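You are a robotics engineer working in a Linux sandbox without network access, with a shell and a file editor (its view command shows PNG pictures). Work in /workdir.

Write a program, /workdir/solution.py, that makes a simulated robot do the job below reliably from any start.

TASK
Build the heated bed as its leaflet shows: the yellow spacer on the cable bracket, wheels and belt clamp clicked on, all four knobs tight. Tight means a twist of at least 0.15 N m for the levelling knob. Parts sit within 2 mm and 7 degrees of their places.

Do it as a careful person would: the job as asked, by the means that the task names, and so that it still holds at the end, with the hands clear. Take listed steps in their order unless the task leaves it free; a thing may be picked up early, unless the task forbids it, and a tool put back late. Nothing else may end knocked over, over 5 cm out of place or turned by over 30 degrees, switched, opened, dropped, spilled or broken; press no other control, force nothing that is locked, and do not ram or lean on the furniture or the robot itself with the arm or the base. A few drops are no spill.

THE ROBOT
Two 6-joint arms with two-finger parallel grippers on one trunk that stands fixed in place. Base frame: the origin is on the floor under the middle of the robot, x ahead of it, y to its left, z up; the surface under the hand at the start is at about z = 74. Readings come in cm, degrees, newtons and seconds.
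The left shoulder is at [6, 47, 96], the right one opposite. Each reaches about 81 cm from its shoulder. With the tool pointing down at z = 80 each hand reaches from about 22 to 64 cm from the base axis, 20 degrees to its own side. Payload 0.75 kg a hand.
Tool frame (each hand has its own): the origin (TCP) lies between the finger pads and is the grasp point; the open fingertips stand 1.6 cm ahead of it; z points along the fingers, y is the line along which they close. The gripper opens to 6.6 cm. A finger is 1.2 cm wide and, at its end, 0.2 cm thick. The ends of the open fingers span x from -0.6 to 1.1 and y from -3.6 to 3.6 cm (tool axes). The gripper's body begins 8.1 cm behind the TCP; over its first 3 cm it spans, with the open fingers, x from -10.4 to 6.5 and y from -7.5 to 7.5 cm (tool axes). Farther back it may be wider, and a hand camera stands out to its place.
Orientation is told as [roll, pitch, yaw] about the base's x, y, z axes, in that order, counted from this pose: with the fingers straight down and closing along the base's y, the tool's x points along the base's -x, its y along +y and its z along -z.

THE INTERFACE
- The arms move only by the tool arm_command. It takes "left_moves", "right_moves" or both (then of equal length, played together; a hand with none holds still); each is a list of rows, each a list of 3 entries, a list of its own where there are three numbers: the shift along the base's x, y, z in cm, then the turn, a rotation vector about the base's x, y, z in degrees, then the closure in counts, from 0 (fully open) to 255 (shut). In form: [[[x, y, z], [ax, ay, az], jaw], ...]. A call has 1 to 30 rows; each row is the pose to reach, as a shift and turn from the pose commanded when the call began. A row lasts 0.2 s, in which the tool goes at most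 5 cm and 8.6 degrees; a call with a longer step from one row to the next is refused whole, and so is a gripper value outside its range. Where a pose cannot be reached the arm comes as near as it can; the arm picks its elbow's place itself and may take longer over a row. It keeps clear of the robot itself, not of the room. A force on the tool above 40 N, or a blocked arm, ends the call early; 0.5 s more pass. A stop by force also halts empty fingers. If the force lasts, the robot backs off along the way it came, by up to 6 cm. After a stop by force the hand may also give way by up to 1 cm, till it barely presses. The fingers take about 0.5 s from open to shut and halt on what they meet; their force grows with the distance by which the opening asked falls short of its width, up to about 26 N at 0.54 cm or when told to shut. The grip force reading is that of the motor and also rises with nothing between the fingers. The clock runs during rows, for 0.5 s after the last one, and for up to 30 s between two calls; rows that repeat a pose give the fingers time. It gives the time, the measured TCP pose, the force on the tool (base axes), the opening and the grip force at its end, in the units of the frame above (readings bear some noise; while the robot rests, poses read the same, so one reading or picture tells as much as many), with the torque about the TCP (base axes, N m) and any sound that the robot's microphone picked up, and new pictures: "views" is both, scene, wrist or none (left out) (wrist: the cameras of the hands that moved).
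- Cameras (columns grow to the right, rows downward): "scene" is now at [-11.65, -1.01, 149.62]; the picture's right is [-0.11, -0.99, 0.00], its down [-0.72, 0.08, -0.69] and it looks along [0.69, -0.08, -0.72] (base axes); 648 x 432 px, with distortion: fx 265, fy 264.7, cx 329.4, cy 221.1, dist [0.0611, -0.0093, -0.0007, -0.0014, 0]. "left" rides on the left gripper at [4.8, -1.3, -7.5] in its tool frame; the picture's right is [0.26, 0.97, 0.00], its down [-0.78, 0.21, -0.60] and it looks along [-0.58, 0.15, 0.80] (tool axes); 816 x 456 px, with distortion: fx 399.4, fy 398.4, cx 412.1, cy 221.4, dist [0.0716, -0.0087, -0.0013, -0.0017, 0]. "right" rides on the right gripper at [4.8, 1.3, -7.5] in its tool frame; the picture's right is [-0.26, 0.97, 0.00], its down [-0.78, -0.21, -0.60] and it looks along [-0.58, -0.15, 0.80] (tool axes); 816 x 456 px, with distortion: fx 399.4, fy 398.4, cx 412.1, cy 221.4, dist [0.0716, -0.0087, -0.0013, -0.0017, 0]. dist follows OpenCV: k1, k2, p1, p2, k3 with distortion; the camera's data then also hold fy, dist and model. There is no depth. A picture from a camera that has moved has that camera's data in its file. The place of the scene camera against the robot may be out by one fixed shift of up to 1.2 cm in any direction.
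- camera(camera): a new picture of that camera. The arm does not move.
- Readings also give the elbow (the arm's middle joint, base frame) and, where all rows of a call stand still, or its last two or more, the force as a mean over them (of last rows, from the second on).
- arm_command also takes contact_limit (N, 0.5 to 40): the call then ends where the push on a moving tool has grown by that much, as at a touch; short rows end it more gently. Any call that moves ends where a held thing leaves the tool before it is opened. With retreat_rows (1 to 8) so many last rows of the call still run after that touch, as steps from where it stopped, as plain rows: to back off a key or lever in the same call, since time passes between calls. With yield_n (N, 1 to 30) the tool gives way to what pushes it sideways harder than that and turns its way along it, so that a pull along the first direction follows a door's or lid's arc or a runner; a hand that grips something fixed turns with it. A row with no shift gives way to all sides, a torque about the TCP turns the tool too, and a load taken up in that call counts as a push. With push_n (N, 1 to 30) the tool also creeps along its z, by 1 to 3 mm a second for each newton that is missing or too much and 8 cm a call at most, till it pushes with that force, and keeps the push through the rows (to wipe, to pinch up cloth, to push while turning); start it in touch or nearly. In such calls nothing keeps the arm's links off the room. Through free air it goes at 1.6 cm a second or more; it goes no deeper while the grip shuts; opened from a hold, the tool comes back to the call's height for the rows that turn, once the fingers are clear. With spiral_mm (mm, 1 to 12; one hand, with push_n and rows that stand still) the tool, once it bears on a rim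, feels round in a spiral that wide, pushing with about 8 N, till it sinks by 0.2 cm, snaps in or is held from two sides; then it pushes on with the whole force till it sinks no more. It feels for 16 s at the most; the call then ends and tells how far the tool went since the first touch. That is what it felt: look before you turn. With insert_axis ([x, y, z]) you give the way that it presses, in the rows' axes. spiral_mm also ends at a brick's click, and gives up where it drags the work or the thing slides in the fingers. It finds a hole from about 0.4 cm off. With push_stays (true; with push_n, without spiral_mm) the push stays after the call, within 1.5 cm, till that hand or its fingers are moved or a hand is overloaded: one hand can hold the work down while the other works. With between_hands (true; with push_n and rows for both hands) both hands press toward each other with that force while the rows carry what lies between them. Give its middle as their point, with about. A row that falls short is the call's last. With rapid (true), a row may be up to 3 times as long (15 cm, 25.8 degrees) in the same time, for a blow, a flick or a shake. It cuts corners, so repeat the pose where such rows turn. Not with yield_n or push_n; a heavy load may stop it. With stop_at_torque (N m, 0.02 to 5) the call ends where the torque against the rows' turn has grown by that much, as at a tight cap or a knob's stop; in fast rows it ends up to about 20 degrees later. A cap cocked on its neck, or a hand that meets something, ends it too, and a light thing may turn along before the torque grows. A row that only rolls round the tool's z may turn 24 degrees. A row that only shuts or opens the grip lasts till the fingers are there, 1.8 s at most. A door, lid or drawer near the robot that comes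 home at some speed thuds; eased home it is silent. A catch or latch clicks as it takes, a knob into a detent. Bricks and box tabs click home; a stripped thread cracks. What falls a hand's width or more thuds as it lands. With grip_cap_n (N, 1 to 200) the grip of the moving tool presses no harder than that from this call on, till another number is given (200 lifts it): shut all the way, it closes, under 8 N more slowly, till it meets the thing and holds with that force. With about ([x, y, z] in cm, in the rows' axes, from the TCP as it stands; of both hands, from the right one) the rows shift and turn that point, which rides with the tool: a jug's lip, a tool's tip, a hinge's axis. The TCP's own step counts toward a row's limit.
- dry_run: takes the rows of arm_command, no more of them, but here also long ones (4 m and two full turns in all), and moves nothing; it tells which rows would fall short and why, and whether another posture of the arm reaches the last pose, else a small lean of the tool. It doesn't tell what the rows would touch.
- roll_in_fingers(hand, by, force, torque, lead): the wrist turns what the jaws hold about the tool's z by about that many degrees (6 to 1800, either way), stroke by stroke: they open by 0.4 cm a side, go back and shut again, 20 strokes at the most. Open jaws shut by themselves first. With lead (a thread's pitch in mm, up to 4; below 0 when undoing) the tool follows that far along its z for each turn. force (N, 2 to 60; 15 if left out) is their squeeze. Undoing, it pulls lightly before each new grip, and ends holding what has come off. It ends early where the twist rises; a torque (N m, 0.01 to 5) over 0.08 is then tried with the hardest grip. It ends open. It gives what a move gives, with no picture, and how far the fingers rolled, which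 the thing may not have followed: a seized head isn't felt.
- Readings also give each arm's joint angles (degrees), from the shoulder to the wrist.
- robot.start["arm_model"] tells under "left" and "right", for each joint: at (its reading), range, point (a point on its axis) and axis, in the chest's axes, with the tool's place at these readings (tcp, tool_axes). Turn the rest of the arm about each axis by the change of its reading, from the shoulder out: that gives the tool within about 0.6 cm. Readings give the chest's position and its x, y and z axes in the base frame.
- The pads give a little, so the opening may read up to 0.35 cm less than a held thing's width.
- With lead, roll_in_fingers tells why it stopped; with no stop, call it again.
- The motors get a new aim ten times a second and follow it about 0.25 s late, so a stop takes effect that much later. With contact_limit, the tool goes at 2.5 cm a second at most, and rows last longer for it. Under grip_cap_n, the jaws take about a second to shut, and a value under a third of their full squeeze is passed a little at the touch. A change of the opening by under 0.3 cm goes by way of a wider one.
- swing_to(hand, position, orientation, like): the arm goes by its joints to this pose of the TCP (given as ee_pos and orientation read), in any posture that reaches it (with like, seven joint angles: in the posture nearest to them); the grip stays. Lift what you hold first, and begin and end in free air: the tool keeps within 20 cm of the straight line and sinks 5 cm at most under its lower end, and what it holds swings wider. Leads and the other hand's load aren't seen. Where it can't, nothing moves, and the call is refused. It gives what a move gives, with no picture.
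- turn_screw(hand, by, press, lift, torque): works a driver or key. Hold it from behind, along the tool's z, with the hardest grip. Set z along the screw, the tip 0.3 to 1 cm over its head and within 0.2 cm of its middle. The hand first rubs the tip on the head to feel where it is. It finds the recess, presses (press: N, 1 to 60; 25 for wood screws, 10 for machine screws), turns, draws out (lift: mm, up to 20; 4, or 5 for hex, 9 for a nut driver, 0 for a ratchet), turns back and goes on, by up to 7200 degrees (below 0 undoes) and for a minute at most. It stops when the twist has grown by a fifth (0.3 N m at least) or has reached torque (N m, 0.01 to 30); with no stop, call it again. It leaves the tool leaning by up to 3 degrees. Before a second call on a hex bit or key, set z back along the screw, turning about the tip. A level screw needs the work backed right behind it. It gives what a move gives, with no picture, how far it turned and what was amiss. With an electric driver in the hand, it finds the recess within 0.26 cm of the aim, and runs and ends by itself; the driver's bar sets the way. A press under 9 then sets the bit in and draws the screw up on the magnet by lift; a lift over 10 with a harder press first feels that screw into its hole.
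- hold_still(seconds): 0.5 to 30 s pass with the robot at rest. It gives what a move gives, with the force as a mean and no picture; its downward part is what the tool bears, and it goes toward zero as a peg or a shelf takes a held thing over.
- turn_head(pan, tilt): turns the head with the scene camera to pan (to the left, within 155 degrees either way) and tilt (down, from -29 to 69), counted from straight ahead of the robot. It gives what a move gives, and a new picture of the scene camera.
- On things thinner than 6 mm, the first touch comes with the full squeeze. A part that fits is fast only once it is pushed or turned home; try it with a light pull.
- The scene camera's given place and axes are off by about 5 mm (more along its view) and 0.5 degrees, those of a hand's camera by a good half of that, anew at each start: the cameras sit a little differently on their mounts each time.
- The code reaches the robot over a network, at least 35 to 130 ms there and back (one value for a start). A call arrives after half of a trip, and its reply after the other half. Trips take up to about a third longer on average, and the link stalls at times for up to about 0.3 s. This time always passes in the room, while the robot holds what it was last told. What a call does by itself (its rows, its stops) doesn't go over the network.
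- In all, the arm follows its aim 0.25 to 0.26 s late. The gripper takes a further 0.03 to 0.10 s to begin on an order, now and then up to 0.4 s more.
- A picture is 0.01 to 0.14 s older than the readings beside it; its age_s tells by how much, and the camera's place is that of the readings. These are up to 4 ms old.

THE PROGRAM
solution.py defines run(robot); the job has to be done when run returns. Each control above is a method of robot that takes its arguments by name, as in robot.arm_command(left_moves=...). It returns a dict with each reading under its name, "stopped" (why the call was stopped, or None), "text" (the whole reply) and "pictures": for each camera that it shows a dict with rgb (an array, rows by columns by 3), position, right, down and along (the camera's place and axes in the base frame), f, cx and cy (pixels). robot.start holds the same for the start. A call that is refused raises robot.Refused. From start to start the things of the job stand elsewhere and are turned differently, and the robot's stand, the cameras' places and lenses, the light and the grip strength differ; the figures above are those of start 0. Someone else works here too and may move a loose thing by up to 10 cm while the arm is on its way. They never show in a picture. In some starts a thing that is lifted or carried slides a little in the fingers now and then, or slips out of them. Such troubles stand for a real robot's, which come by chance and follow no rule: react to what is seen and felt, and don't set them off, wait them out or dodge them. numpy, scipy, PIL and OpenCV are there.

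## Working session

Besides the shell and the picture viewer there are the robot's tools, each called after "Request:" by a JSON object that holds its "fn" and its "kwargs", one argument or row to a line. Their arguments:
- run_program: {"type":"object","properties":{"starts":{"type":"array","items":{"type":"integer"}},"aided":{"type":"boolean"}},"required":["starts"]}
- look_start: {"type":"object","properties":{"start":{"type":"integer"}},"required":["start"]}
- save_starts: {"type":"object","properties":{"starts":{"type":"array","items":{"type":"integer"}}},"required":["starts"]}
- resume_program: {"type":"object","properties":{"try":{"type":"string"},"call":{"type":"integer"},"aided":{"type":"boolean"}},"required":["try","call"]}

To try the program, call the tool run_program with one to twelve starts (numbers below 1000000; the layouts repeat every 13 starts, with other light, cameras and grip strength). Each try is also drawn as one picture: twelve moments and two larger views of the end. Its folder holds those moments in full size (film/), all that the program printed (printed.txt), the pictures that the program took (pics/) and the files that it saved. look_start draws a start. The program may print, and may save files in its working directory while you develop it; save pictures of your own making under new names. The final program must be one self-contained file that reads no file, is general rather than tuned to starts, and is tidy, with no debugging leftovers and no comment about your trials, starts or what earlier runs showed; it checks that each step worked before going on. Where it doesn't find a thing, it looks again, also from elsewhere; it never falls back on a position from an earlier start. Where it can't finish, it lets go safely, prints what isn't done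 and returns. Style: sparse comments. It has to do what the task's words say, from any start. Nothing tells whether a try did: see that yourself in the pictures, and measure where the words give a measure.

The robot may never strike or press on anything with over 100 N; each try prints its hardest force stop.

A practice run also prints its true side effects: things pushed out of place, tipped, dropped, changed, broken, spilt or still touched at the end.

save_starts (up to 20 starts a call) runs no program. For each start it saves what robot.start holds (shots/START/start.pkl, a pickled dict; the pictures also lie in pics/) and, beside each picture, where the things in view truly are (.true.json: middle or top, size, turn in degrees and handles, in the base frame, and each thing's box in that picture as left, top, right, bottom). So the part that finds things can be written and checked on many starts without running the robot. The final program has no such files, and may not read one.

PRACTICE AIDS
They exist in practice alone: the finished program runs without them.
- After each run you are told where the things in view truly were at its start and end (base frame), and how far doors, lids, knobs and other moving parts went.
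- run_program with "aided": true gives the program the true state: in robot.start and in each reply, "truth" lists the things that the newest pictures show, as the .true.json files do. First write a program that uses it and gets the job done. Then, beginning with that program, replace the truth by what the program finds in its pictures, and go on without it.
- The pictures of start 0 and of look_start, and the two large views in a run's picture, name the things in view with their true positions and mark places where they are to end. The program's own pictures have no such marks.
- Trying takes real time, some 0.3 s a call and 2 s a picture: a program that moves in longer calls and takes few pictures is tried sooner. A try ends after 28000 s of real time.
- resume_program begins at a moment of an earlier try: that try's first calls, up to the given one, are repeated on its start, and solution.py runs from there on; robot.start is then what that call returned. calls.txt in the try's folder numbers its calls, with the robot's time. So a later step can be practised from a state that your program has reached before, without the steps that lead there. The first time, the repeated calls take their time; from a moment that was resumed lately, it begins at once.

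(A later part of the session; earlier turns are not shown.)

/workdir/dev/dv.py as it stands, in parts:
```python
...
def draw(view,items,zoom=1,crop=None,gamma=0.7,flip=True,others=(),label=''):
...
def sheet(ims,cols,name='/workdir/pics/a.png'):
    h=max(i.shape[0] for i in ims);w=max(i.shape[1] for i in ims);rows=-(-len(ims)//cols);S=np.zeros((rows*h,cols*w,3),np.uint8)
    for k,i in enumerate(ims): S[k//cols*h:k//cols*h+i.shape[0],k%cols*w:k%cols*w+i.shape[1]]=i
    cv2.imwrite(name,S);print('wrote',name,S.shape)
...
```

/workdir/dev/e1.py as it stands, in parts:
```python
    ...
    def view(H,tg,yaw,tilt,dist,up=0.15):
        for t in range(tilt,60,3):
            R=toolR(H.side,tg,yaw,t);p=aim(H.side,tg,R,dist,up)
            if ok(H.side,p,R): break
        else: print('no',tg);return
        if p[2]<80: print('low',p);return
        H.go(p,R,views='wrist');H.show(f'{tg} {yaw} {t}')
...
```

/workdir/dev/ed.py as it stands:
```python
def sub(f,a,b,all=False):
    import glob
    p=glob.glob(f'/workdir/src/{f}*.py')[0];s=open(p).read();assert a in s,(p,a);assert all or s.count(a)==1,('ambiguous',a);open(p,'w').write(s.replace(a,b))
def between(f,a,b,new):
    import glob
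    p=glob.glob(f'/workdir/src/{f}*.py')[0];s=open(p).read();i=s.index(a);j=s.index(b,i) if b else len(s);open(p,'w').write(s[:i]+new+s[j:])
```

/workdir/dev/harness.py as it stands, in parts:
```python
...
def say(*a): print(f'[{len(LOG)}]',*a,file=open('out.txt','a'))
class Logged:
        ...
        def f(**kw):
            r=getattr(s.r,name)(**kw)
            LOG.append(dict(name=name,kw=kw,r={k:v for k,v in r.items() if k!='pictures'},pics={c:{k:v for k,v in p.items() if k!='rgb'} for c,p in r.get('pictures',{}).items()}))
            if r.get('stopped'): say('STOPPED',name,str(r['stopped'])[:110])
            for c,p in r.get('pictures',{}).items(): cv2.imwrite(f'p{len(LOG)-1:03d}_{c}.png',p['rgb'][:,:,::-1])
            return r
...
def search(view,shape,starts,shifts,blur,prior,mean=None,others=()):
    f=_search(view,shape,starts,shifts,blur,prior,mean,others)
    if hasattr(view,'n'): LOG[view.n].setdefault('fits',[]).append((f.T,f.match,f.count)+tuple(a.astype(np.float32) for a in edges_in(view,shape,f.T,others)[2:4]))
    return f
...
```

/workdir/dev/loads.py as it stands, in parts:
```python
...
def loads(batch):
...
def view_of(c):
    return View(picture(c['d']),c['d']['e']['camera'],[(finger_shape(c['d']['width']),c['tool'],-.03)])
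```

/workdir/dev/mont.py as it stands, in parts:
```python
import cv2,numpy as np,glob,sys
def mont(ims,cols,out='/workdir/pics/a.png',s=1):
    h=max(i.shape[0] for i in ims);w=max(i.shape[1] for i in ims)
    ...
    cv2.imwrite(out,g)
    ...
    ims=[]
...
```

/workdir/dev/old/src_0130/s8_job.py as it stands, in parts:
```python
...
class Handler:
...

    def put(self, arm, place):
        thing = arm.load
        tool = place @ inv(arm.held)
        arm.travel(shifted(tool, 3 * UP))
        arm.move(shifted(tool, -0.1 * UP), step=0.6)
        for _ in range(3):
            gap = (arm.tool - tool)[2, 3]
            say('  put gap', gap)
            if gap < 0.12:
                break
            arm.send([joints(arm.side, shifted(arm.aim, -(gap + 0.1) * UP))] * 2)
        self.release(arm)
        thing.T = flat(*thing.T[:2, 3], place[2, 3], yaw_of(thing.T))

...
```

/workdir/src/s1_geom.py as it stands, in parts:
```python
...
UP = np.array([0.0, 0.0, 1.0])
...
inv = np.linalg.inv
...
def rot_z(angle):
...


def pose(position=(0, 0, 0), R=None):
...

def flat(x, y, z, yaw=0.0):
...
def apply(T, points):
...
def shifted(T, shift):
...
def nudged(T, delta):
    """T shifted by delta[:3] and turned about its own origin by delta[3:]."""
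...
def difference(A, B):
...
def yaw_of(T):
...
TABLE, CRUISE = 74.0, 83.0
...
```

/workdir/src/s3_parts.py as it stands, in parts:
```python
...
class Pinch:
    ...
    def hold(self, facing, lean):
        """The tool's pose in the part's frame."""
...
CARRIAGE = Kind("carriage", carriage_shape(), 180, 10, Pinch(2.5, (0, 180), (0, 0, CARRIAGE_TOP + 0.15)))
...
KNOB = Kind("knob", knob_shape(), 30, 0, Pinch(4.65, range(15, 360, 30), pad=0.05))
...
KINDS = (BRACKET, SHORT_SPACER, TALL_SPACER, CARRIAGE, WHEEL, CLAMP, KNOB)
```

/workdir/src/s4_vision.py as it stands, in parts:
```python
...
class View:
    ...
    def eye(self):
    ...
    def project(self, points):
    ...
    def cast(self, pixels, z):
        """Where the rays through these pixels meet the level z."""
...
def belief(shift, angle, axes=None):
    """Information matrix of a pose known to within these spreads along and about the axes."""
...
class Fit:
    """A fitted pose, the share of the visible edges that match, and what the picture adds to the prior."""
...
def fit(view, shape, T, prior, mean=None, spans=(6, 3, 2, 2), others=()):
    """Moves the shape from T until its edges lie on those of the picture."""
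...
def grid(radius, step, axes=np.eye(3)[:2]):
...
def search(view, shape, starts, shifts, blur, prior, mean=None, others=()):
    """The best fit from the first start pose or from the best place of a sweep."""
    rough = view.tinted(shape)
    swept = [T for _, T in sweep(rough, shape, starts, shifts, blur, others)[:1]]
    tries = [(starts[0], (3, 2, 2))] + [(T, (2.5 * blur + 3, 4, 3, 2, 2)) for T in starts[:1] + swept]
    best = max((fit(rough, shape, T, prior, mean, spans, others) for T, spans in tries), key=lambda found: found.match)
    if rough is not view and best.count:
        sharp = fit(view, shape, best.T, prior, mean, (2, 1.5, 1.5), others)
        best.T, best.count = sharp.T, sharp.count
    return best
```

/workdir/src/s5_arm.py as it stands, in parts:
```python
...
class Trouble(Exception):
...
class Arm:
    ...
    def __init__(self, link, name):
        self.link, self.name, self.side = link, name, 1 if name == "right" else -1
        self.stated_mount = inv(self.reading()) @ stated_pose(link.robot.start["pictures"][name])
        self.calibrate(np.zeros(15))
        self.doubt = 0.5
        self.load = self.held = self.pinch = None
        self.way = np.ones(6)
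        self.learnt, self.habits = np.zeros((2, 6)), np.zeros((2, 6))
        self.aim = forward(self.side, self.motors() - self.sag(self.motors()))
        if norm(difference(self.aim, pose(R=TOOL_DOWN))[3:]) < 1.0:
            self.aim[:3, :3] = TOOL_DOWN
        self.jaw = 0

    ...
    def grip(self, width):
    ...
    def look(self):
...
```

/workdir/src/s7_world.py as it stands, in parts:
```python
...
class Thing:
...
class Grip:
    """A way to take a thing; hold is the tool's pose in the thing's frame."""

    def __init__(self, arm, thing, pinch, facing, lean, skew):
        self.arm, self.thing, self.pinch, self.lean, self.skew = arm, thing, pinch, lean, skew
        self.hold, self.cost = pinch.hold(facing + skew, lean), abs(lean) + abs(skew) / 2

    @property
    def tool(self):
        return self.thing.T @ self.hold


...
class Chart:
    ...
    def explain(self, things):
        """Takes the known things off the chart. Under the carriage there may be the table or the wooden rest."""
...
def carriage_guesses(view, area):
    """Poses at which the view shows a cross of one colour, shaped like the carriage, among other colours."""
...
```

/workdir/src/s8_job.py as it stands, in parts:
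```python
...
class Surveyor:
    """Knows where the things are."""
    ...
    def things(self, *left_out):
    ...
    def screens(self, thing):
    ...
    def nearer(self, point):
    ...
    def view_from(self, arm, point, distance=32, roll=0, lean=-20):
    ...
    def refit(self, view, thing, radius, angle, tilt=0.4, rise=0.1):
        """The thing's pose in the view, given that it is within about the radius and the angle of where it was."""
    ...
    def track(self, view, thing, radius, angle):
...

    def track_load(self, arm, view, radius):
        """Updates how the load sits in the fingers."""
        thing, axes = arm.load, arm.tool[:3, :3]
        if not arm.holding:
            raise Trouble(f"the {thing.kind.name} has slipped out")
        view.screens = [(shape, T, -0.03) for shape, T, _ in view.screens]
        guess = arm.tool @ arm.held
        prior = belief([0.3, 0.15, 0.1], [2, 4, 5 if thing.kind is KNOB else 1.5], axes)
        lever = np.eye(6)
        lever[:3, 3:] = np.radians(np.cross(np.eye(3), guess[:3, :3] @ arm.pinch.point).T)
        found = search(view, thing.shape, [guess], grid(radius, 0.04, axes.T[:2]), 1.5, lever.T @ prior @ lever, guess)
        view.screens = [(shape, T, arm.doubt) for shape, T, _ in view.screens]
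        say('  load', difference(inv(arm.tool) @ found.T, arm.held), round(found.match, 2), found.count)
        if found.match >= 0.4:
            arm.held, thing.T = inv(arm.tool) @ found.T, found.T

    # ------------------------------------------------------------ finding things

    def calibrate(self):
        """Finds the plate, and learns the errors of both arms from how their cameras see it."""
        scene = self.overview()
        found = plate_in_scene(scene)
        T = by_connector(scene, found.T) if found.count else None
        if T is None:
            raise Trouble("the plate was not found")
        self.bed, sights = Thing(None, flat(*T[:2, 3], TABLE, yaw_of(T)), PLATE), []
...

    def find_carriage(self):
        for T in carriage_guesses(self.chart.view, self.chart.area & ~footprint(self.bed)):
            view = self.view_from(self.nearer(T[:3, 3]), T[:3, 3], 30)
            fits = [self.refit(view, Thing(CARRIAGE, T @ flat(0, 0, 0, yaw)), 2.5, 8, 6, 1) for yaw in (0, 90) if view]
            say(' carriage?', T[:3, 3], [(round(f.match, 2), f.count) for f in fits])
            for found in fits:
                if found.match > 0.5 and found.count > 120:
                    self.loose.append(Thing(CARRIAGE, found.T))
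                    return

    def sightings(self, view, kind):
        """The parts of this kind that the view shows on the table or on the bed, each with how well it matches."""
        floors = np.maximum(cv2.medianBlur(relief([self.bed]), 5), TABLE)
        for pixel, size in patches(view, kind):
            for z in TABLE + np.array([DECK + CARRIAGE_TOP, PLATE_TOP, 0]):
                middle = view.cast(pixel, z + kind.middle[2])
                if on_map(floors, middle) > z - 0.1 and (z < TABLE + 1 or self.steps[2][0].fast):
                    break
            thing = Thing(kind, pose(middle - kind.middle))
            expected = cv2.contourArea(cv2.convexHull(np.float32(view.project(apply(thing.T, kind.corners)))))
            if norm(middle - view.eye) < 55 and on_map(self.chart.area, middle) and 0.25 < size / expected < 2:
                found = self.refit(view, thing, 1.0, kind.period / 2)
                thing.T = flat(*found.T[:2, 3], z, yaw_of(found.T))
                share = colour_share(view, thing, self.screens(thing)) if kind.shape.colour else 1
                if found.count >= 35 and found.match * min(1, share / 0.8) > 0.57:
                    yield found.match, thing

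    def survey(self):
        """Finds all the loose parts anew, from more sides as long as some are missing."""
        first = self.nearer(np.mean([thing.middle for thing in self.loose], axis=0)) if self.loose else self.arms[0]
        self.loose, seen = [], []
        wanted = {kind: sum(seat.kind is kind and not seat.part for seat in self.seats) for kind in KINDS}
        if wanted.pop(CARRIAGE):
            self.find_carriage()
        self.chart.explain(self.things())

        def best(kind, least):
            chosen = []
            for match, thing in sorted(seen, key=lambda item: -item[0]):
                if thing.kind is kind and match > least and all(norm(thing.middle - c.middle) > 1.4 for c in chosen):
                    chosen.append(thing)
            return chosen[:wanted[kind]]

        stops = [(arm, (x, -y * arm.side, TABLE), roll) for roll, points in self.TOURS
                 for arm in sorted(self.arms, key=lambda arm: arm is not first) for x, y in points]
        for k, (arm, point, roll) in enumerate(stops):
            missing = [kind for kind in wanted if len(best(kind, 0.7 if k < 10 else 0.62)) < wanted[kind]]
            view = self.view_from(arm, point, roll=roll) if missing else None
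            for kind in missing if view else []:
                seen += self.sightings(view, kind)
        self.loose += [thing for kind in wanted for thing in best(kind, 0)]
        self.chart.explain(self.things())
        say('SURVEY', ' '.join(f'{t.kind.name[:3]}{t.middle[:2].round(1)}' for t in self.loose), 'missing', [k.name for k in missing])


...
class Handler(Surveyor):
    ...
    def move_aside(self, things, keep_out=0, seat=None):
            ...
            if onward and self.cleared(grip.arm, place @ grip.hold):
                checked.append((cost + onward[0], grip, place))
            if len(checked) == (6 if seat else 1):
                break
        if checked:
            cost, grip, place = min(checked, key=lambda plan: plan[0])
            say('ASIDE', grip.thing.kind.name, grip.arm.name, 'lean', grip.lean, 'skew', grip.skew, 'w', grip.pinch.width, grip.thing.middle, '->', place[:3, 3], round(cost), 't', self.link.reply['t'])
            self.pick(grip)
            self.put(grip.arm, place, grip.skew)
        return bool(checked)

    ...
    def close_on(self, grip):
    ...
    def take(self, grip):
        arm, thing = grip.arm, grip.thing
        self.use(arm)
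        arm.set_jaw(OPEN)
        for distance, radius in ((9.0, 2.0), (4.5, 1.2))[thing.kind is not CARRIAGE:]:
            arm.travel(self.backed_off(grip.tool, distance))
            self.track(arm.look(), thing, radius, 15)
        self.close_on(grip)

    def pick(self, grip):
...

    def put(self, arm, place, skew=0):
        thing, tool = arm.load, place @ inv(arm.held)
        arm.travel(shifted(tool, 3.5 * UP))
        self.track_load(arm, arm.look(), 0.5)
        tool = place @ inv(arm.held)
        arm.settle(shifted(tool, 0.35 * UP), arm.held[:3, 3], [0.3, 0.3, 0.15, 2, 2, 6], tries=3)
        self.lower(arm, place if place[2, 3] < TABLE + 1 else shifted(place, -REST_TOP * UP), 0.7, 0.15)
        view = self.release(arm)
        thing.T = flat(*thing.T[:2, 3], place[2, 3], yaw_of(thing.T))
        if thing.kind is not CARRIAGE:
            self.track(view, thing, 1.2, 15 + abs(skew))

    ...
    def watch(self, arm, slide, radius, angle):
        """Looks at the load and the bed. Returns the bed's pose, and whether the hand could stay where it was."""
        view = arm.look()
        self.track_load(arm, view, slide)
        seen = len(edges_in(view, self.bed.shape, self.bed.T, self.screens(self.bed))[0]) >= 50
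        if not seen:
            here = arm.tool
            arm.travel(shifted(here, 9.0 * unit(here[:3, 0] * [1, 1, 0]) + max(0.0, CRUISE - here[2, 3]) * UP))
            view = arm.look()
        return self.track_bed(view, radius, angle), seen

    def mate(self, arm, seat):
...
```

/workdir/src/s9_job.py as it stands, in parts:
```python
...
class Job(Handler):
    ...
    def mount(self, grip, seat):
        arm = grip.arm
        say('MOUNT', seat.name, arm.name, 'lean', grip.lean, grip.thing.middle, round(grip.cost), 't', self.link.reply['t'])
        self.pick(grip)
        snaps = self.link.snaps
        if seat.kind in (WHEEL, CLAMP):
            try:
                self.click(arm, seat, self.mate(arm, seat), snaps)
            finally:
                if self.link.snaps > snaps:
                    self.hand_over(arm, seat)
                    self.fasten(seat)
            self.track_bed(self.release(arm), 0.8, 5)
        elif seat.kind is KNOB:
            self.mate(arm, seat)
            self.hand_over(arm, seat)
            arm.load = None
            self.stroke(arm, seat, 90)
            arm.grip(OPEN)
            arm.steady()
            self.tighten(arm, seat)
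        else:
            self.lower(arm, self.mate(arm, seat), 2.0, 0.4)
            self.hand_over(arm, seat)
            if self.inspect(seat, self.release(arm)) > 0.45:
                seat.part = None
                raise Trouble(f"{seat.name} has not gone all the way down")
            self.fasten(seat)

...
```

```bash
cd /workdir/dev && cat loads.py t16.py t20.py; cat replay.py | head -70
```

```text
"all in-hand views of a batch"
from dv import *
import re
def loads(batch):
    out=[]
    for run in sorted(glob.glob(f'/workdir/runs/{batch}_start*')):
        P={d['i']+1:d for d in pics_of(run)};S=int(run.split('start')[1])
        for l in open(run+'/out.txt'):
            m=re.search(r'(MOUNT|ASIDE) (the )?(\w+)',l)
            if m:
                kind=[k for k in KINDS if k.name.startswith(m[3])][0];first=True;w=re.search(r' w (\S+)',l);sk=re.search(r'skew (\S+)',l)
                pinch=[p for p in kind.pinches if not w or p.width==float(w[1])][0];skew=int(sk[1]) if sk else 0
            m=re.match(r'\[(\d+)\]\s+load \[(.*?)\] (\S+) (\d+)',l)
            if m:
                d=P[int(m[1])];e=np.array(m[2].split(),float);tool=d['e']['tool'];f=inv(tool)@d['e']['fits'][0][0]
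                out.append(dict(S=S,n=int(m[1]),d=d,kind=kind,pinch=pinch,skew=skew,first=first,tool=tool,held=nudged(f,-e),e=e,match=float(m[3])));first=False
    return out
def view_of(c):
    return View(picture(c['d']),c['d']['e']['camera'],[(finger_shape(c['d']['width']),c['tool'],-.03)])
from loads import *
C=loads('025')
for kind in KINDS:
    R=[c for c in C if c['kind'] is kind and c['first'] and not c['skew']];E=np.array([c['e'] for c in R]);print(kind.name,len(R),'median',np.median(E,0).round(2),'mad',(1.48*np.median(abs(E-np.median(E,0)),0)).round(2))
    print('    ',' '.join(f"{c['S']}{c['d']['cam'][0]}:{c['e'][2]:.2f}" for c in R))
from loads import *
import collections
R=collections.defaultdict(list)
for run in sorted(glob.glob('/workdir/runs/025_start*')):
    P={d['i']+1:d for d in pics_of(run)};S=int(run.split('start')[1]);last=None
    for l in open(run+'/out.txt'):
        m=re.match(r'\[(\d+)\]\s+track (.*?) \[(.*?)\] (\S+)',l)
        if m: last=m
        m=re.match(r'\[(\d+)\]\s+load \[(.*?)\] (\S+)',l)
        if m and last and float(m[3])>.5:
            kind=[k for k in KINDS if k.name==last[2]][0];d=P[int(last[1])];v=lview(d);T=d['e']['fits'][-1][0];z0=T[2,3]-float(last[3].split()[2]);last=None
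            if kind is CARRIAGE: continue
            f=fit(v,kind.shape,T,belief([.3,.3,.2],[.5,.5,2]),None,(2,1.5,1.5))
            R[kind.name].append((f.T[2,3]-z0,-float(m[2].split()[2]),f.match,S))
for k,r in R.items():
    r=np.array(r);e=r[:,0]-r[:,1];print(k,len(r),'seen',r[:,0].mean().round(2),r[:,0].std().round(2),'hand',r[:,1].mean().round(2),r[:,1].std().round(2),'diff',np.median(e).round(2),(1.48*np.median(abs(e-np.median(e)))).round(2),'sharp match',np.percentile(r[:,2],[0,10,50]).round(2),'| 18/19:',' '.join(f'{a:.2f}/{b:.2f}' for a,b,_,S in r if S in (18,19)))
"Replays a logged try offline up to call n; returns the Job."
from dv import *
class Stop(BaseException): pass
class Fake:
    class Refused(Exception): pass
    def __init__(s,run,n):
        s.dir=f'/workdir/runs/{run}';s.L=pickle.load(open(s.dir+'/log.pkl','rb'));s.k=0;s.n=n
        S=int(run.split('start')[1]);f=s.dir+'/start.pkl';s.start=pickle.load(open(f if os.path.exists(f) else f'/workdir/shots/{S}/start.pkl','rb'))
    def __getattr__(s,name):
        def f(**kw):
            if s.k>=s.n: raise Stop
            e=s.L[s.k];assert e['name']==name,(s.k,e['name'],name);s.k+=1
            return {**e['r'],'pictures':{c:{**p,'rgb':cv2.imread(f'{s.dir}/p{s.k-1:03d}_{c}.png')[:,:,::-1]} for c,p in e['pics'].items()}}
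        return f
def replay(run,n,cls=None):
    job=(cls or Job)(Fake(run,n))
    try: job.build()
    except Stop: pass
    return job
def chart_image(job):
    c=job.chart;im=(sample(c.view.rgb,c.view.project(map_points(74.)))[...,::-1]*255).astype(np.uint8).copy()
    im[c.bare>0]=im[c.bare>0]*.6+np.array([0,100,0]);m=c.low>c.bare;im[m]=im[m]*.6+np.array([0,100,100]);m=c.heights>0;im[m]=im[m]*.6+np.array([0,0,100])
    h=relief(job.things());im[h>0]=np.clip((h[h>0]-73.5)*55,0,255)[:,None]*[1,.6,.3]
    return im[::-1,::-1].copy()[30:370,30:590].copy()
```

```bash
cd /workdir/dev && cat t15.py st.py pk.py; cat dv.py | head -70; grep -n "slid\|slip" ../runs/025_start*/*.txt | grep -v out.txt | head
```

```text
from loads import *
C=loads('025');print(len(C))
for c in C:
    if (c['S'],c['n']) not in ((16,129),(23,564),(22,327),(23,489),(19,465),(25,459),(18,233),(19,189),(14,346),(20,367)): continue
    v=view_of(c);axes=c['tool'][:3,:3];guess=c['tool']@c['held'];print(c['S'],c['n'],c['kind'].name,c['first'],c['e'],c['match'])
    prior=belief([0.3,0.15,0.06],[1,2,5 if c['kind'] is KNOB else 1.5],axes);lever=np.eye(6);lever[:3,3:]=np.radians(np.cross(np.eye(3),guess[:3,:3]@c['pinch'].point).T);prior=lever.T@prior@lever
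    for dz in (-.4,-.2,0,.2,.4,.6,.8):
        g=shifted(guess,-dz*UP);f=search(v,c['kind'].shape,[g],grid(.5,.04,axes.T[:2]),1.5,prior,g);s=fit(v,c['kind'].shape,f.T,prior,g,(1.5,1.5))
        print('   ',dz,difference(inv(c['tool'])@s.T,c['held']).round(2),round(f.match,2),round(s.match,3))
"statistics of a batch: pecks per kind, odd load fits"
import glob,re,sys,collections,numpy as np
P=collections.defaultdict(list);M=collections.defaultdict(list);odd=[]
for run in sorted(glob.glob(f'/workdir/runs/{sys.argv[1]}_start*')):
    kind=None;n=0;S=run.split('start')[1]
    for l in open(run+'/out.txt'):
        m=re.search(r'(MOUNT|ASIDE) (the )?(\w+)',l)
        if m: kind=m[3];n=0;first=True
        if ' peck ' in l:
            n+=1
            if l.rstrip().endswith('IN'): P[kind].append(n)
        m=re.match(r'\[(\d+)\]\s+load \[(.*?)\] (\S+) (\d+)',l)
        if m:
            e=np.array(m[2].split(),float);M[kind].append(float(m[3]))
            if float(m[3])<.5 or np.abs(e[:3]).max()>(.3 if first else .12) or np.abs(e[3:5]).max()>4: odd.append(f'{S} {m[1]} {kind} {"first" if first else ""} {e} {m[3]} {m[4]}')
            first=False
for k in P: print(k,'pecks',sorted(collections.Counter(P[k]).items()),'load match',np.percentile(M[k],[0,5,50]).round(2))
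print('\n'.join(odd[:int(sys.argv[2]) if sys.argv[2:] else 30]),len(odd))
from an13 import *
import re
rows=[]
for run in sorted(glob.glob(f'/workdir/runs/{sys.argv[1]}_start*')):
    L=pickle.load(open(run+'/log.pkl','rb'))
    for l in open(run+'/out.txt'):
        m=re.search(r'MOUNT (the )?(\w+)',l)
        if m: kind=m[2];n=0
        m=re.match(r'\[(\d+)\]\s+bed \[(.*?)\]',l)
        if m: bed=np.array(m[2].split(),float)
        m=re.match(r'\[(\d+)\]\s+peck \d+ \[(.*?)\] \[(.*?)\] (\S+)',l)
        if not m: continue
        k=int(m[1])-1;e=np.array(m[2].split(),float);n+=1
        arm='right' if 'right_moves' in L[k]['kw'] else 'left';side=1 if arm=='right' else -1;T=rd(L[k]['r'],arm)
        rad=unit((T[:3,3]-shoulder(side))*[1,1,0]);x=unit(T[:3,0]*[1,1,0])
        rows.append((kind,side,n,m[4]=='IN',e[:3]@rad,e[:3]@np.cross(UP,rad),e[:3]@x,e[:3]@np.cross(x,UP),stretch(side,T),bed[2],x@rad,int(run.split('start')[1])))
im=np.full((330*2,330*4,3),255,np.uint8)
for j,kinds in enumerate((('bracket','orange','yellow'),('carriage','belt'),('wheel',),('knob',))):
    for i,cols in enumerate(((4,5),(6,7))):
        c=np.array([165+330*j,165+330*i]);cv2.circle(im,tuple(c),50,(200,200,200));cv2.circle(im,tuple(c),100,(200,200,200));cv2.putText(im,kinds[0]+(' rad/tan',' toolx/y')[i],tuple(c-[160,150]),0,.5,(0,0,0))
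        for r in rows:
            if r[0] in kinds: cv2.circle(im,tuple((c+500*np.array([r[cols[0]],-r[cols[1]]])).astype(int)),4,(0,160,0) if r[3] else (0,0,255),-1 if r[1]<0 else 1)
cv2.imwrite('/workdir/pics/a.png',im)
for side in (-1,1):
  for ok in (1,0):
    R=np.array([r[4:11] for r in rows if r[1]==side and r[3]==ok]);print(side,ok,len(R),R.mean(0),R.std(0))
R=np.array([r[4:11] for r in rows if r[3]]);print('corr bedz/toolx',np.polyfit(R[:,5],R[:,2],1))
"dev helpers: loads src/*.py into this namespace"
import glob,pickle,json,sys,os,time
for _f in sorted(glob.glob('/workdir/src/s*.py')): exec(compile(open(_f).read(),_f,'exec'))
from mont import mont
def say(*a): pass
np.set_printoptions(suppress=True,precision=3,linewidth=180)
def rpy2R(a): return Rotation.from_euler('xyz',a,degrees=True).as_matrix()@TOOL_DOWN
def pics_of(run):
    run=run if run.startswith('/') else glob.glob(f'/workdir/runs/{run}')[0]
    out=[];last={}
    for i,e in enumerate(pickle.load(open(run+'/log.pkl','rb'))):
        last={**last,**e['r']};e['r']=last
        for c,p in e['pics'].items():
            f=f'{run}/p{i:03d}_{c}.png'
            if not os.path.exists(f): continue
            d=dict(i=i,cam=c,file=f,meta=p,r=e['r'],e=e)
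            if c!='scene' and c+'_ee_pos' in e['r']:
                d['side']=1 if c=='right' else -1;d['tool']=pose(e['r'][c+'_ee_pos'],rpy2R(e['r'][c+'_orientation']));d['width']=e['r'][c+'_width']
            out.append(d)
    return out
def picture(d): return dict(d['meta'],rgb=cv2.imread(d['file'])[:,:,::-1].copy())
def truth(start):
    seen={}
    for c in ['scene','left','right']:
        for t in json.load(open(f'/workdir/shots/{start}/pics/000_{c}.true.json'))['things']: seen[(t['name'],tuple(t['centre']))]=t
    return list(seen.values())
def draw(view,items,zoom=1,crop=None,gamma=0.7,flip=True,others=(),label=''):
    im=(255*view.rgb[:,:,::-1]**gamma).astype(np.uint8)
    E=[edges_in(view,s,T,others) for s,T in items]
    x0=y0=0
    if crop is not None:
        if isinstance(crop,int):
            c=np.vstack([e[2] for e in E]) if sum(len(e[2]) for e in E) else np.array([[400,200]]);c=(c.min(0)+c.max(0))/2;crop=(int(c[0]-crop/2),int(c[1]-crop/2),crop,crop)
        x0,y0,w,h=crop;im=cv2.copyMakeBorder(im,600,600,600,600,cv2.BORDER_CONSTANT)[y0+600:y0+600+h,x0+600:x0+600+w]
    im=cv2.resize(im,None,fx=zoom,fy=zoom,interpolation=cv2.INTER_CUBIC)
    for e,col in zip(E,itertools.cycle([(0,255,0),(255,0,255),(0,255,255),(255,255,0)])):
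        for p,n in zip(e[2],e[3]):
            q=(p-[x0,y0]+.5)*zoom-.5;t=n[::-1]*[1,-1]*1.5
            cv2.line(im,tuple(np.rint((q-t)*16).astype(int)),tuple(np.rint((q+t)*16).astype(int)),col,1,cv2.LINE_AA,4)
    im=im[::-1,::-1].copy() if flip else im
    if label: cv2.putText(im,label,(3,14),0,0.45,(0,255,255),1,cv2.LINE_AA)
    return im

def lview(d):
    "view of a picture logged with its calibrated camera"
    e=d['e']
    return View(picture(d),e['camera'],[(finger_shape(d.get('width',6.6)),e['tool'],0.12)] if 'tool' in e else [])
def crop(v,p,half=60,zoom=4,gamma=0.7,flip=True):
    c=v.project(np.array(p,float));return draw(v,[],zoom,(int(c[0]-half),int(c[1]-half),2*half,2*half),gamma,flip)
def sheet(ims,cols,name='/workdir/pics/a.png'):
    h=max(i.shape[0] for i in ims);w=max(i.shape[1] for i in ims);rows=-(-len(ims)//cols);S=np.zeros((rows*h,cols*w,3),np.uint8)
    for k,i in enumerate(ims): S[k//cols*h:k//cols*h+i.shape[0],k%cols*w:k%cols*w+i.shape[1]]=i
    cv2.imwrite(name,S);print('wrote',name,S.shape)
def mask_of(v,z=30):
    u,w=np.meshgrid(np.arange(v.size[0]),np.arange(v.size[1]));p=np.c_[(np.c_[u.ravel(),w.ravel()]-v.K[:2,2])/v.K[[0,1],[0,1]],np.ones(u.size)]*z
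    return v.shows(apply(v.camera,p)).reshape(u.shape)
def outline(im,m,col=(0,0,255),flip=True):
    m=m[::-1,::-1] if flip else m
    cv2.drawContours(im,cv2.findContours(np.ascontiguousarray(m).astype(np.uint8),cv2.RETR_LIST,cv2.CHAIN_APPROX_NONE)[0],-1,col,1);return im
def shown(d,zoom=1,box=None,gamma=.7,last=4):
    "a logged picture with the fits that were made in it"
    v=View(picture(d));im=(255*v.rgb[:,:,::-1]**gamma).astype(np.uint8);x0=y0=0
    if box: x0,y0,w,h=box;x0,y0=816-x0-w,456-y0-h;im=im[y0:y0+h,x0:x0+w]
    im=cv2.resize(im,None,fx=zoom,fy=zoom,interpolation=cv2.INTER_CUBIC if zoom>1 else cv2.INTER_AREA);F=d['e'].get('fits',[])[-last:]
    for f,col in zip(F,itertools.cycle([(0,255,0),(255,0,255),(0,255,255),(255,255,0)])):
        for p,n in zip(f[3],f[4]):
            q=(p-[x0,y0]+.5)*zoom-.5;t=n[::-1]*[1,-1]*1.5
            cv2.line(im,tuple(np.rint((q-t)*16).astype(int)),tuple(np.rint((q+t)*16).astype(int)),col,1,cv2.LINE_AA,4)
    if d['cam']!='scene': im=im[::-1,::-1].copy()
    cv2.putText(im,f"{d['i']+1} {d['cam'][0]} "+' '.join(f'{f[1]:.2f}/{f[2]}' for f in F),(3,14),0,0.45,(0,255,255),1,cv2.LINE_AA);return im
```

```bash
cd /workdir && grep -h "TROUBLE" runs/025_start*/out.txt | sed 's/\[[0-9]*\] //; s/ t [0-9.]*//' | sort | uniq -c | sort -rn; for s in runs/025_start*; do echo $s $(tail -1 $s/printed.txt | cut -c1-80); done
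```

```text
     36 TROUBLE the knob is not where it was seen
     26 TROUBLE the yellow spacer is not where it was seen
     24 TROUBLE no carriage was found
      8 TROUBLE no bracket was found
      2 TROUBLE the right arm stopped: a pose was out of reach
      2 TROUBLE the orange spacer is not where it was seen
      1 TROUBLE the left arm stopped: stopped in row 4 (left hand): the held thing left the tool; the commanded pose is now the measured one
      1 TROUBLE the left arm stopped: a pose was out of reach
      1 TROUBLE the bracket does not sit in its place
runs/025_start13 Not done: the carriage, wheel 1, wheel 2, wheel 3, wheel 4, the belt clamp, knob
runs/025_start14 The bed is built.
runs/025_start15 Not done: the carriage, wheel 1, wheel 2, wheel 3, wheel 4, the belt clamp, knob
runs/025_start16 Not done: the yellow spacer, orange spacer 2, orange spacer 3, the carriage, whe
runs/025_start17 Not done: the bracket, the yellow spacer, orange spacer 1, orange spacer 2, oran
runs/025_start18 Not done: knob 2, knob 3, knob 4
runs/025_start19 The bed is built.
runs/025_start20 The bed is built.
runs/025_start21 Not done: knob 1, knob 3, knob 4
runs/025_start22 Not done: the carriage, wheel 1, wheel 2, wheel 3, wheel 4, the belt clamp, knob
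runs/025_start23 The bed is built.
runs/025_start25 The bed is built.
```

```bash
cd /workdir/dev && cat > edit1.py <<'EOF'
from ed import *
between('s8',"    def find_carriage(self):","    def sightings(",'''    def find_carriage(self, view):
        """Looks closely at what may be the carriage in the view; returns whether it was."""
        for T in carriage_guesses(view, self.chart.table):
            close = self.view_from(self.nearer(T[:3, 3]), T[:3, 3], 30)
            starts = [pose(view.cast(view.project(T[:3, 3]), TABLE + z), T[:3, :3] @ rot_z(yaw))
                      for z in (1.0, 2.8) for yaw in (0, 90) if close]
            fits = [self.refit(close, Thing(CARRIAGE, start), 3.0, 8, 6, 1) for start in starts]
            say(' carriage?', T[:3, 3], [(round(f.match, 2), f.count) for f in fits])
            found = max(fits, key=lambda found: found.match * (found.count > 120), default=Fit(T))
            if found.match > 0.5 and found.count > 120:
                self.loose.append(Thing(CARRIAGE, found.T))
                self.chart.explain(self.things())
                return True
        return False

''')
sub('s8','''        if wanted.pop(CARRIAGE):
            self.find_carriage()
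        self.chart.explain(self.things())
''','''        self.chart.explain(self.things())
        no_carriage = wanted.pop(CARRIAGE) and not self.find_carriage(self.chart.view)
''')
sub('s8','''            view = self.view_from(arm, point, roll=roll) if missing else None
''','''            view = self.view_from(arm, point, roll=roll) if missing or no_carriage else None
            if view and no_carriage:
                no_carriage = not self.find_carriage(view)
''')
sub('s4','''        best.T, best.count = sharp.T, sharp.count
''','''        best = Fit(sharp.T, max(best.match, min(sharp.match, 1.7 * best.match)), sharp.count)
''')
sub('s8','''            self.track(arm.look(), thing, radius, 15)
        self.close_on(grip)
''','''            view = arm.look()
            self.track(view, thing, radius, 15)
        if thing.kind is not CARRIAGE:
            seen = fit(view, thing.shape, thing.T, belief([0.3, 0.3, 0.2], [0.5, 0.5, 2]), None, (2, 1.5, 1.5),
                       self.screens(thing)).T
            say('  seen', difference(seen, thing.T))
            thing.T = flat(*seen[:2, 3], np.clip(seen[2, 3], *thing.T[2, 3] + (-0.1, 0.35)), yaw_of(thing.T))
        self.close_on(grip)
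''')
between('s8',"    def track_load(","    # ------------------------------------------------------------ finding things",'''    def track_load(self, arm, view, radius):
        """Updates how the load sits in the fingers, where it may have slid down; returns whether it was seen."""
        thing, tool = arm.load, arm.tool
        if not arm.holding:
            raise Trouble(f"the {thing.kind.name} has slipped out")
        view.screens = [(shape, T, -0.03) for shape, T, _ in view.screens]
        lever = np.eye(6)
        lever[:3, 3:] = np.radians(np.cross(np.eye(3), (tool @ arm.held)[:3, :3] @ arm.pinch.point).T)
        shifts, fits = grid(radius, 0.04, tool[:3, :2].T), []
        for slide in (0, 0.4, 0.8):
            turns = [1, 3 if slide else 2, 5 if thing.kind is KNOB else 1.5]
            prior = lever.T @ belief([0.3, 0.15, 0.06], turns, tool[:3, :3]) @ lever
            start, mean = (shifted(tool @ held, -slide * UP) for held in (arm.held, arm.first_held))
            found = search(view, thing.shape, [start], shifts, 1.5, prior, mean)
            sharp = fit(view, thing.shape, found.T, prior, mean, (1.5, 1.5))
            fits.append(((sharp.match - 0.04 * bool(slide)) * (found.match >= 0.4), slide, sharp.T))
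        view.screens = [(shape, T, arm.doubt) for shape, T, _ in view.screens]
        score, slide, T = max(fits, key=lambda item: item[0])
        say('  load', difference(inv(tool) @ T, arm.held), round(score, 2), slide, [round(f[0], 2) for f in fits])
        if score > 0:
            arm.held, thing.T = inv(tool) @ T, T
            arm.first_held = arm.held if slide else arm.first_held
        return score > 0

''')
sub('s5',"self.load = self.held = self.pinch = None","self.load = self.held = self.first_held = self.pinch = None")
sub('s7','''    """A way to take a thing; hold is the tool's pose in the thing's frame."""

    def __init__(self, arm, thing, pinch, facing, lean, skew):
        self.arm, self.thing, self.pinch, self.lean, self.skew = arm, thing, pinch, lean, skew
        self.hold, self.cost = pinch.hold(facing + skew, lean), abs(lean) + abs(skew) / 2

    @property
    def tool(self):
        return self.thing.T @ self.hold
''','''    """A way to take a thing; hold is the tool's pose in the thing's frame, once the fingers have turned it square."""

    def __init__(self, arm, thing, pinch, facing, lean, skew):
        self.arm, self.thing, self.pinch, self.lean, self.skew = arm, thing, pinch, lean, skew
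        self.approach, self.hold = pinch.hold(facing + skew, lean), pinch.hold(facing, lean)
        self.cost = abs(lean) + abs(skew) / 2

    @property
    def tool(self):
        return self.thing.T @ self.approach
''')
sub('s8','''        arm, thing = grip.arm, grip.thing
        self.take(grip)
        arm.load, arm.held, arm.pinch = thing, inv(arm.tool) @ thing.T, grip.pinch
        arm.held[1, 3] -= apply(arm.held, grip.pinch.point)[1]
''','''        arm = grip.arm
        self.take(grip)
        held = inv(arm.tool) @ grip.tool @ inv(grip.hold)
        arm.held = arm.first_held = shifted(held, -apply(held, grip.pinch.point) * [0, 1, 0])
        arm.load, arm.pinch = grip.thing, grip.pinch
''')
sub('s8',"self.put(grip.arm, place, grip.skew)","self.put(grip.arm, place)")
sub('s8',"def put(self, arm, place, skew=0):","def put(self, arm, place):")
sub('s8',"self.track(view, thing, 1.2, 15 + abs(skew))","self.track(view, thing, 1.2, 20)")
EOF
python3 edit1.py && python3 -c "from dv import *" && grep -n "grip.hold\|\.hold" ../src/s[89]*.py
```

```text
../src/s8_job.py:98:        if not arm.holding:
../src/s8_job.py:279:                ends[key] = self.ends(grip.arm, grip.pinch, grip.hold, self.places_at(seat), room)
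../src/s8_job.py:331:                    ends = self.ends(grip.arm, grip.pinch, grip.hold, places, room)
../src/s8_job.py:336:            if onward and self.cleared(grip.arm, place @ grip.hold):
../src/s8_job.py:389:        held = inv(arm.tool) @ grip.tool @ inv(grip.hold)
../src/s9_job.py:260:        if not (arm.holding and arm.load in self.loose):
```

```bash
cd /workdir/dev && cat > t22.py <<'EOF'
from loads import *
import dv
C=loads('025');out=[]
class A: pass
msg=[]
dv.say=lambda *a: msg.append(a)
t0=time.time()
for c in C:
    if c['skew']: continue
    if c['first']:
        a=A();a.held=a.first_held=c['held'];a.pinch=c['pinch'];a.load=Thing(c['kind'],np.eye(4));a.holding=True;a.doubt=.12
    a.tool=c['tool'];v=view_of(c)
    Surveyor.track_load(None,a,v,.5 if c['first'] else .15)
    _,e,score,slide,sc=msg[-1]
    old=nudged(c['held'],c['e'])
    out.append((c['S'],c['n'],c['kind'].name,c['first'],e,score,slide,sc,difference(a.held,old)))
print(len(out),time.time()-t0)
for k in KINDS:
    R=[o for o in out if o[2]==k.name];print(k.name,len(R),np.percentile([o[5] for o in R],[0,5,50]).round(2),'later mad',(1.48*np.median([abs(o[4]) for o in R if not o[3]],0)).round(3))
for o in out:
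    if o[6] or o[5]<.45 or np.abs(o[8][:3]).max()>.15: print(*o[:4],o[4].round(2),o[7],'vs old',o[8].round(2))
EOF
timeout 560 python3 t22.py
```

```text
330 99.48586773872375
bracket 26 [0.47 0.58 0.63] later mad [0.008 0.002 0.005 0.095 0.1   0.081]
yellow spacer 31 [0.61 0.62 0.73] later mad [0.007 0.004 0.02  0.407 0.284 0.015]
orange spacer 83 [0.59 0.63 0.71] later mad [0.004 0.003 0.01  0.114 0.085 0.007]
carriage 17 [0.57 0.59 0.67] later mad [0.02  0.01  0.017 0.961 1.286 0.181]
wheel 73 [0.56 0.6  0.76] later mad [0.003 0.002 0.005 0.111 0.081 0.023]
belt clamp 25 [0.5  0.54 0.58] later mad [0.016 0.004 0.012 0.093 0.81  0.136]
knob 75 [0.62 0.64 0.67] later mad [0.005 0.001 0.006 0.101 0.074 0.059]
15 613 orange spacer False [-0.04 -0.02  0.15 -0.39  3.11  0.01] [0.59, 0.53, 0.3] vs old [-0.05 -0.02  0.18 -0.48  3.46  0.02]
18 157 yellow spacer False [-0.06 -0.02  0.19 -0.31  3.02 -0.28] [0.62, 0.54, 0.4] vs old [-0.1  -0.04  0.26 -0.56  3.07  0.46]
18 160 yellow spacer False [ 0.01  0.01 -0.02 -0.55 -0.29 -0.26] [0.61, 0.54, 0.39] vs old [-0.09 -0.03  0.25 -0.66  2.77  0.24]
18 214 orange spacer False [-0.04  0.02  0.15  0.72  2.85 -0.02] [0.63, 0.56, 0.32] vs old [-0.05  0.03  0.18  0.8   3.05 -0.03]
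18 233 orange spacer True [-0.12  0.08 -0.19  1.27  1.48 -0.05] [0.7, 0.48, 0.0] vs old [-0.06 -0.03  0.19 -0.34  3.27 -0.03]
18 238 orange spacer False [ 0.01  0.   -0.01 -0.13  0.14  0.01] [0.71, 0.5, 0.0] vs old [-0.06 -0.03  0.19 -0.32  3.39 -0.03]
18 245 orange spacer False [ 0.01  0.   -0.01 -0.57 -0.22  0.04] [0.66, 0.44, 0.0] vs old [-0.06 -0.03  0.18 -0.23  3.14 -0.02]
19 319 orange spacer False [-0.   -0.    0.    0.03 -0.05 -0.  ] [0.69, 0.47, 0.0] vs old [-0.05 -0.02  0.15 -0.23  3.2  -0.01]
19 486 belt clamp False [-0.14  0.01  0.15  0.6  -3.63  0.33] [0.55, 0.56, 0.34] vs old [-0.12 -0.02  0.16  2.09 -2.34  0.46]
21 304 yellow spacer False [-0.01  0.    0.02  0.28  0.33 -0.01] [0.64, 0.57, 0.36] vs old [-0.04  0.02  0.15 -0.67  3.03  0.02]
21 556 belt clamp True [-0.27  0.07  0.15  1.26 -3.82  0.39] [0.55, 0.56, 0.35] vs old [-0.14  0.01  0.17  0.73 -3.34  0.28]
22 327 carriage False [-0.04 -0.01  0.45  0.04 -2.34 -1.62] [0.0, 0.69, 0.69] vs old [-0.14 -0.19  0.32 -1.59 -2.63 -1.44]
23 307 orange spacer False [-0.05  0.02  0.19  0.24  3.16 -0.02] [0.62, 0.55, 0.24] vs old [-0.06  0.03  0.21  0.23  3.25 -0.02]
23 492 belt clamp False [-0.01  0.    0.01 -0.06 -1.22 -0.05] [0.58, 0.54, 0.39] vs old [ -0.18   0.01   0.28  -3.01 -10.14  -1.97]
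23 499 belt clamp False [ 0.01 -0.   -0.01  0.17  1.15 -0.01] [0.61, 0.55, 0.38] vs old [ -0.23   0.     0.37  -2.74 -10.77  -2.02]
23 506 belt clamp False [ 0.01 -0.   -0.01  0.03  0.91 -0.16] [0.63, 0.57, 0.4] vs old [ -0.25  -0.     0.41  -2.61 -10.7   -2.04]
23 513 belt clamp False [ 0.    0.   -0.    0.01 -0.04  0.09] [0.63, 0.58, 0.38] vs old [ -0.26  -0.     0.42  -2.68 -10.91  -2.02]
```

```bash
cd /workdir/dev && python3 - <<'EOF'
from ed import *
sub('s8',"for slide in (0, 0.4, 0.8):","for slide in (0, 0.2, 0.4, 0.7):")
sub('s8',"sharp.match - 0.04 * bool(slide)","sharp.match - 0.025 * bool(slide)")
EOF
timeout 560 python3 t22.py
```

```text
330 80.90707921981812
bracket 26 [0.48 0.58 0.63] later mad [0.008 0.002 0.005 0.095 0.1   0.081]
yellow spacer 31 [0.61 0.62 0.73] later mad [0.007 0.004 0.02  0.407 0.284 0.015]
orange spacer 83 [0.59 0.63 0.71] later mad [0.004 0.003 0.01  0.114 0.085 0.007]
carriage 17 [0.57 0.59 0.67] later mad [0.02  0.01  0.017 0.961 1.286 0.181]
wheel 73 [0.56 0.6  0.76] later mad [0.003 0.002 0.005 0.111 0.081 0.023]
belt clamp 25 [0.5  0.54 0.58] later mad [0.016 0.004 0.015 0.093 0.81  0.136]
knob 75 [0.62 0.64 0.67] later mad [0.005 0.001 0.006 0.101 0.074 0.059]
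15 146 bracket True [-0.1   0.01  0.07 -1.12 -0.35 -0.01] [0.47, 0.46, 0.48, 0.42] vs old [-0.04  0.01  0.12 -0.75 -1.03  0.09]
15 613 orange spacer False [-0.04 -0.02  0.15 -0.39  3.11  0.01] [0.59, 0.56, 0.55, 0.28] vs old [-0.05 -0.02  0.18 -0.48  3.46  0.02]
18 157 yellow spacer False [-0.06 -0.02  0.19 -0.31  3.02 -0.28] [0.62, 0.59, 0.55, 0.42] vs old [-0.1  -0.04  0.26 -0.56  3.07  0.46]
18 160 yellow spacer False [ 0.01  0.01 -0.02 -0.55 -0.29 -0.26] [0.61, 0.58, 0.55, 0.41] vs old [-0.09 -0.03  0.25 -0.66  2.77  0.24]
18 214 orange spacer False [-0.04  0.02  0.15  0.72  2.85 -0.02] [0.63, 0.59, 0.57, 0.35] vs old [-0.05  0.03  0.18  0.8   3.05 -0.03]
18 233 orange spacer True [-0.12  0.08 -0.19  1.27  1.48 -0.05] [0.7, 0.54, 0.49, 0.0] vs old [-0.06 -0.03  0.19 -0.34  3.27 -0.03]
18 238 orange spacer False [ 0.01  0.   -0.01 -0.13  0.14  0.01] [0.71, 0.52, 0.52, 0.0] vs old [-0.06 -0.03  0.19 -0.32  3.39 -0.03]
18 245 orange spacer False [ 0.01  0.   -0.01 -0.57 -0.22  0.04] [0.66, 0.46, 0.46, 0.0] vs old [-0.06 -0.03  0.18 -0.23  3.14 -0.02]
19 319 orange spacer False [-0.   -0.    0.    0.03 -0.05 -0.  ] [0.69, 0.65, 0.49, 0.0] vs old [-0.05 -0.02  0.15 -0.23  3.2  -0.01]
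19 486 belt clamp False [-0.14  0.01  0.15  0.6  -3.63  0.33] [0.55, 0.57, 0.58, 0.38] vs old [-0.12 -0.02  0.16  2.09 -2.34  0.46]
21 304 yellow spacer False [-0.01  0.    0.02  0.28  0.33 -0.01] [0.64, 0.58, 0.58, 0.42] vs old [-0.04  0.02  0.15 -0.67  3.03  0.02]
21 556 belt clamp True [-0.24  0.07  0.12  0.99 -3.36  0.41] [0.55, 0.58, 0.57, 0.36] vs old [-0.11  0.01  0.14  0.45 -2.88  0.29]
22 327 carriage False [-0.04 -0.01  0.44  0.01 -2.33 -1.62] [0.0, 0.7, 0.7, 0.7] vs old [-0.13 -0.19  0.32 -1.62 -2.63 -1.44]
23 232 orange spacer True [ 0.03 -0.   -0.03  0.11 -1.14 -0.11] [0.65, 0.65, 0.64, 0.58] vs old [-0.01 -0.    0.03 -0.1   0.07 -0.06]
23 307 orange spacer False [-0.05  0.02  0.19  0.24  3.16 -0.02] [0.62, 0.59, 0.57, 0.3] vs old [-0.06  0.03  0.21  0.23  3.25 -0.02]
23 492 belt clamp False [-0.01  0.    0.01 -0.06 -1.22 -0.05] [0.58, 0.55, 0.56, 0.42] vs old [ -0.18   0.01   0.28  -3.01 -10.14  -1.97]
23 499 belt clamp False [ 0.01 -0.   -0.01  0.17  1.15 -0.01] [0.61, 0.58, 0.57, 0.41] vs old [ -0.23   0.     0.37  -2.74 -10.77  -2.02]
23 506 belt clamp False [ 0.01 -0.   -0.01  0.03  0.91 -0.16] [0.63, 0.6, 0.59, 0.45] vs old [ -0.25  -0.     0.41  -2.61 -10.7   -2.04]
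23 513 belt clamp False [ 0.    0.   -0.    0.01 -0.04  0.09] [0.63, 0.61, 0.59, 0.4] vs old [ -0.26  -0.     0.42  -2.68 -10.91  -2.02]
```

```bash
cd /workdir/dev && cat > t23.py <<'EOF'
from loads import *
import dv
C=loads('025')
class A: pass
msg=[];dv.say=lambda *a: msg.append(a)
want=((18,157),(15,613),(23,307),(19,486));ims=[]
for S,n in want:
    i=[k for k,c in enumerate(C) if (c['S'],c['n'])==(S,n)][0];j=i
    while not C[j]['first']: j-=1
    for c in C[j:i+1]:
        if c['first']:
            a=A();a.held=a.first_held=c['held'];a.pinch=c['pinch'];a.load=Thing(c['kind'],np.eye(4));a.holding=True;a.doubt=.12
        a.tool=c['tool'];v=view_of(c);Surveyor.track_load(None,a,v,.5 if c['first'] else .15)
        old=nudged(c['held'],c['e']);print(S,c['n'],difference(a.held,C[j]['held']).round(2),difference(old,C[j]['held']).round(2),msg[-1][2:])
        if c is C[i] or c is C[i-1]:
            v=view_of(c);p=v.project(apply(c['tool']@C[j]['held'],c['kind'].middle));box=(int(p[0]-65),int(p[1]-65),130,130)
            ims.append(draw(v,[(c['kind'].shape,c['tool']@a.held),(c['kind'].shape,c['tool']@old)][:1 if c is not C[i] else 2],3,box,label=f"{S} {c['n']}"))
sheet(ims,4)
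EOF
python3 t23.py
```

```text
18 154 [ 0.06  0.1  -0.23  1.69 -0.29  1.03] [ 0.08  0.11 -0.27  2.   -0.4   0.31] (0.81, 0, [0.81, 0.58, 0.55, 0.0])
18 157 [-0.    0.08 -0.04  1.4   2.72  0.71] [ 0.1   0.12 -0.31  1.95 -0.36  0.3 ] (0.62, 0, [0.62, 0.59, 0.55, 0.42])
15 610 [-0.03  0.07 -0.07  0.23 -0.69  0.  ] [-0.03  0.07 -0.08  0.2  -0.75  0.  ] (0.69, 0, [0.69, 0.55, 0.55, 0.51])
15 613 [-0.07  0.05  0.07 -0.16  2.42  0.01] [-0.03  0.07 -0.1   0.32 -1.04  0.  ] (0.59, 0, [0.59, 0.56, 0.55, 0.28])
23 282 [-0.11 -0.04 -0.12  0.4  -1.08  0.01] [-0.11 -0.04 -0.13  0.41 -1.11  0.  ] (0.73, 0, [0.73, 0.57, 0.54, 0.39])
23 285 [-0.11 -0.04 -0.12  0.4  -1.06  0.01] [-0.1  -0.04 -0.15  0.49 -1.15  0.  ] (0.72, 0, [0.72, 0.56, 0.54, 0.26])
23 288 [-0.11 -0.04 -0.12  0.35 -1.04  0.01] [-0.1  -0.04 -0.15  0.45 -1.18  0.  ] (0.74, 0, [0.74, 0.54, 0.54, 0.26])
23 293 [-0.11 -0.03 -0.11  0.27 -1.    0.01] [-0.1  -0.04 -0.14  0.28 -1.13 -0.  ] (0.72, 0, [0.72, 0.57, 0.56, 0.32])
23 296 [-0.11 -0.03 -0.11  0.19 -0.99  0.01] [-0.1  -0.04 -0.14  0.25 -1.07 -0.  ] (0.73, 0, [0.73, 0.54, 0.53, 0.45])
23 302 [-0.11 -0.03 -0.12  0.1  -0.97  0.  ] [-0.1  -0.04 -0.14  0.2  -1.07 -0.  ] (0.73, 0, [0.73, 0.58, 0.58, 0.51])
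23 307 [-0.17 -0.01  0.08  0.34  2.19 -0.02] [-0.11 -0.03 -0.14  0.11 -1.06 -0.  ] (0.62, 0, [0.62, 0.59, 0.57, 0.3])
19 480 [-0.03 -0.01  0.09  0.65  0.35 -0.02] [ 0.01  0.    0.03 -0.72  1.74 -0.61] (0.5, 0, [0.5, 0.48, 0.49, 0.41])
19 486 [-0.17 -0.    0.24  1.25 -3.29  0.34] [-0.05  0.02  0.08 -0.85 -0.94 -0.09] (0.58, 0.4, [0.55, 0.57, 0.58, 0.38])
wrote /workdir/pics/a.png (780, 1560, 3)
```

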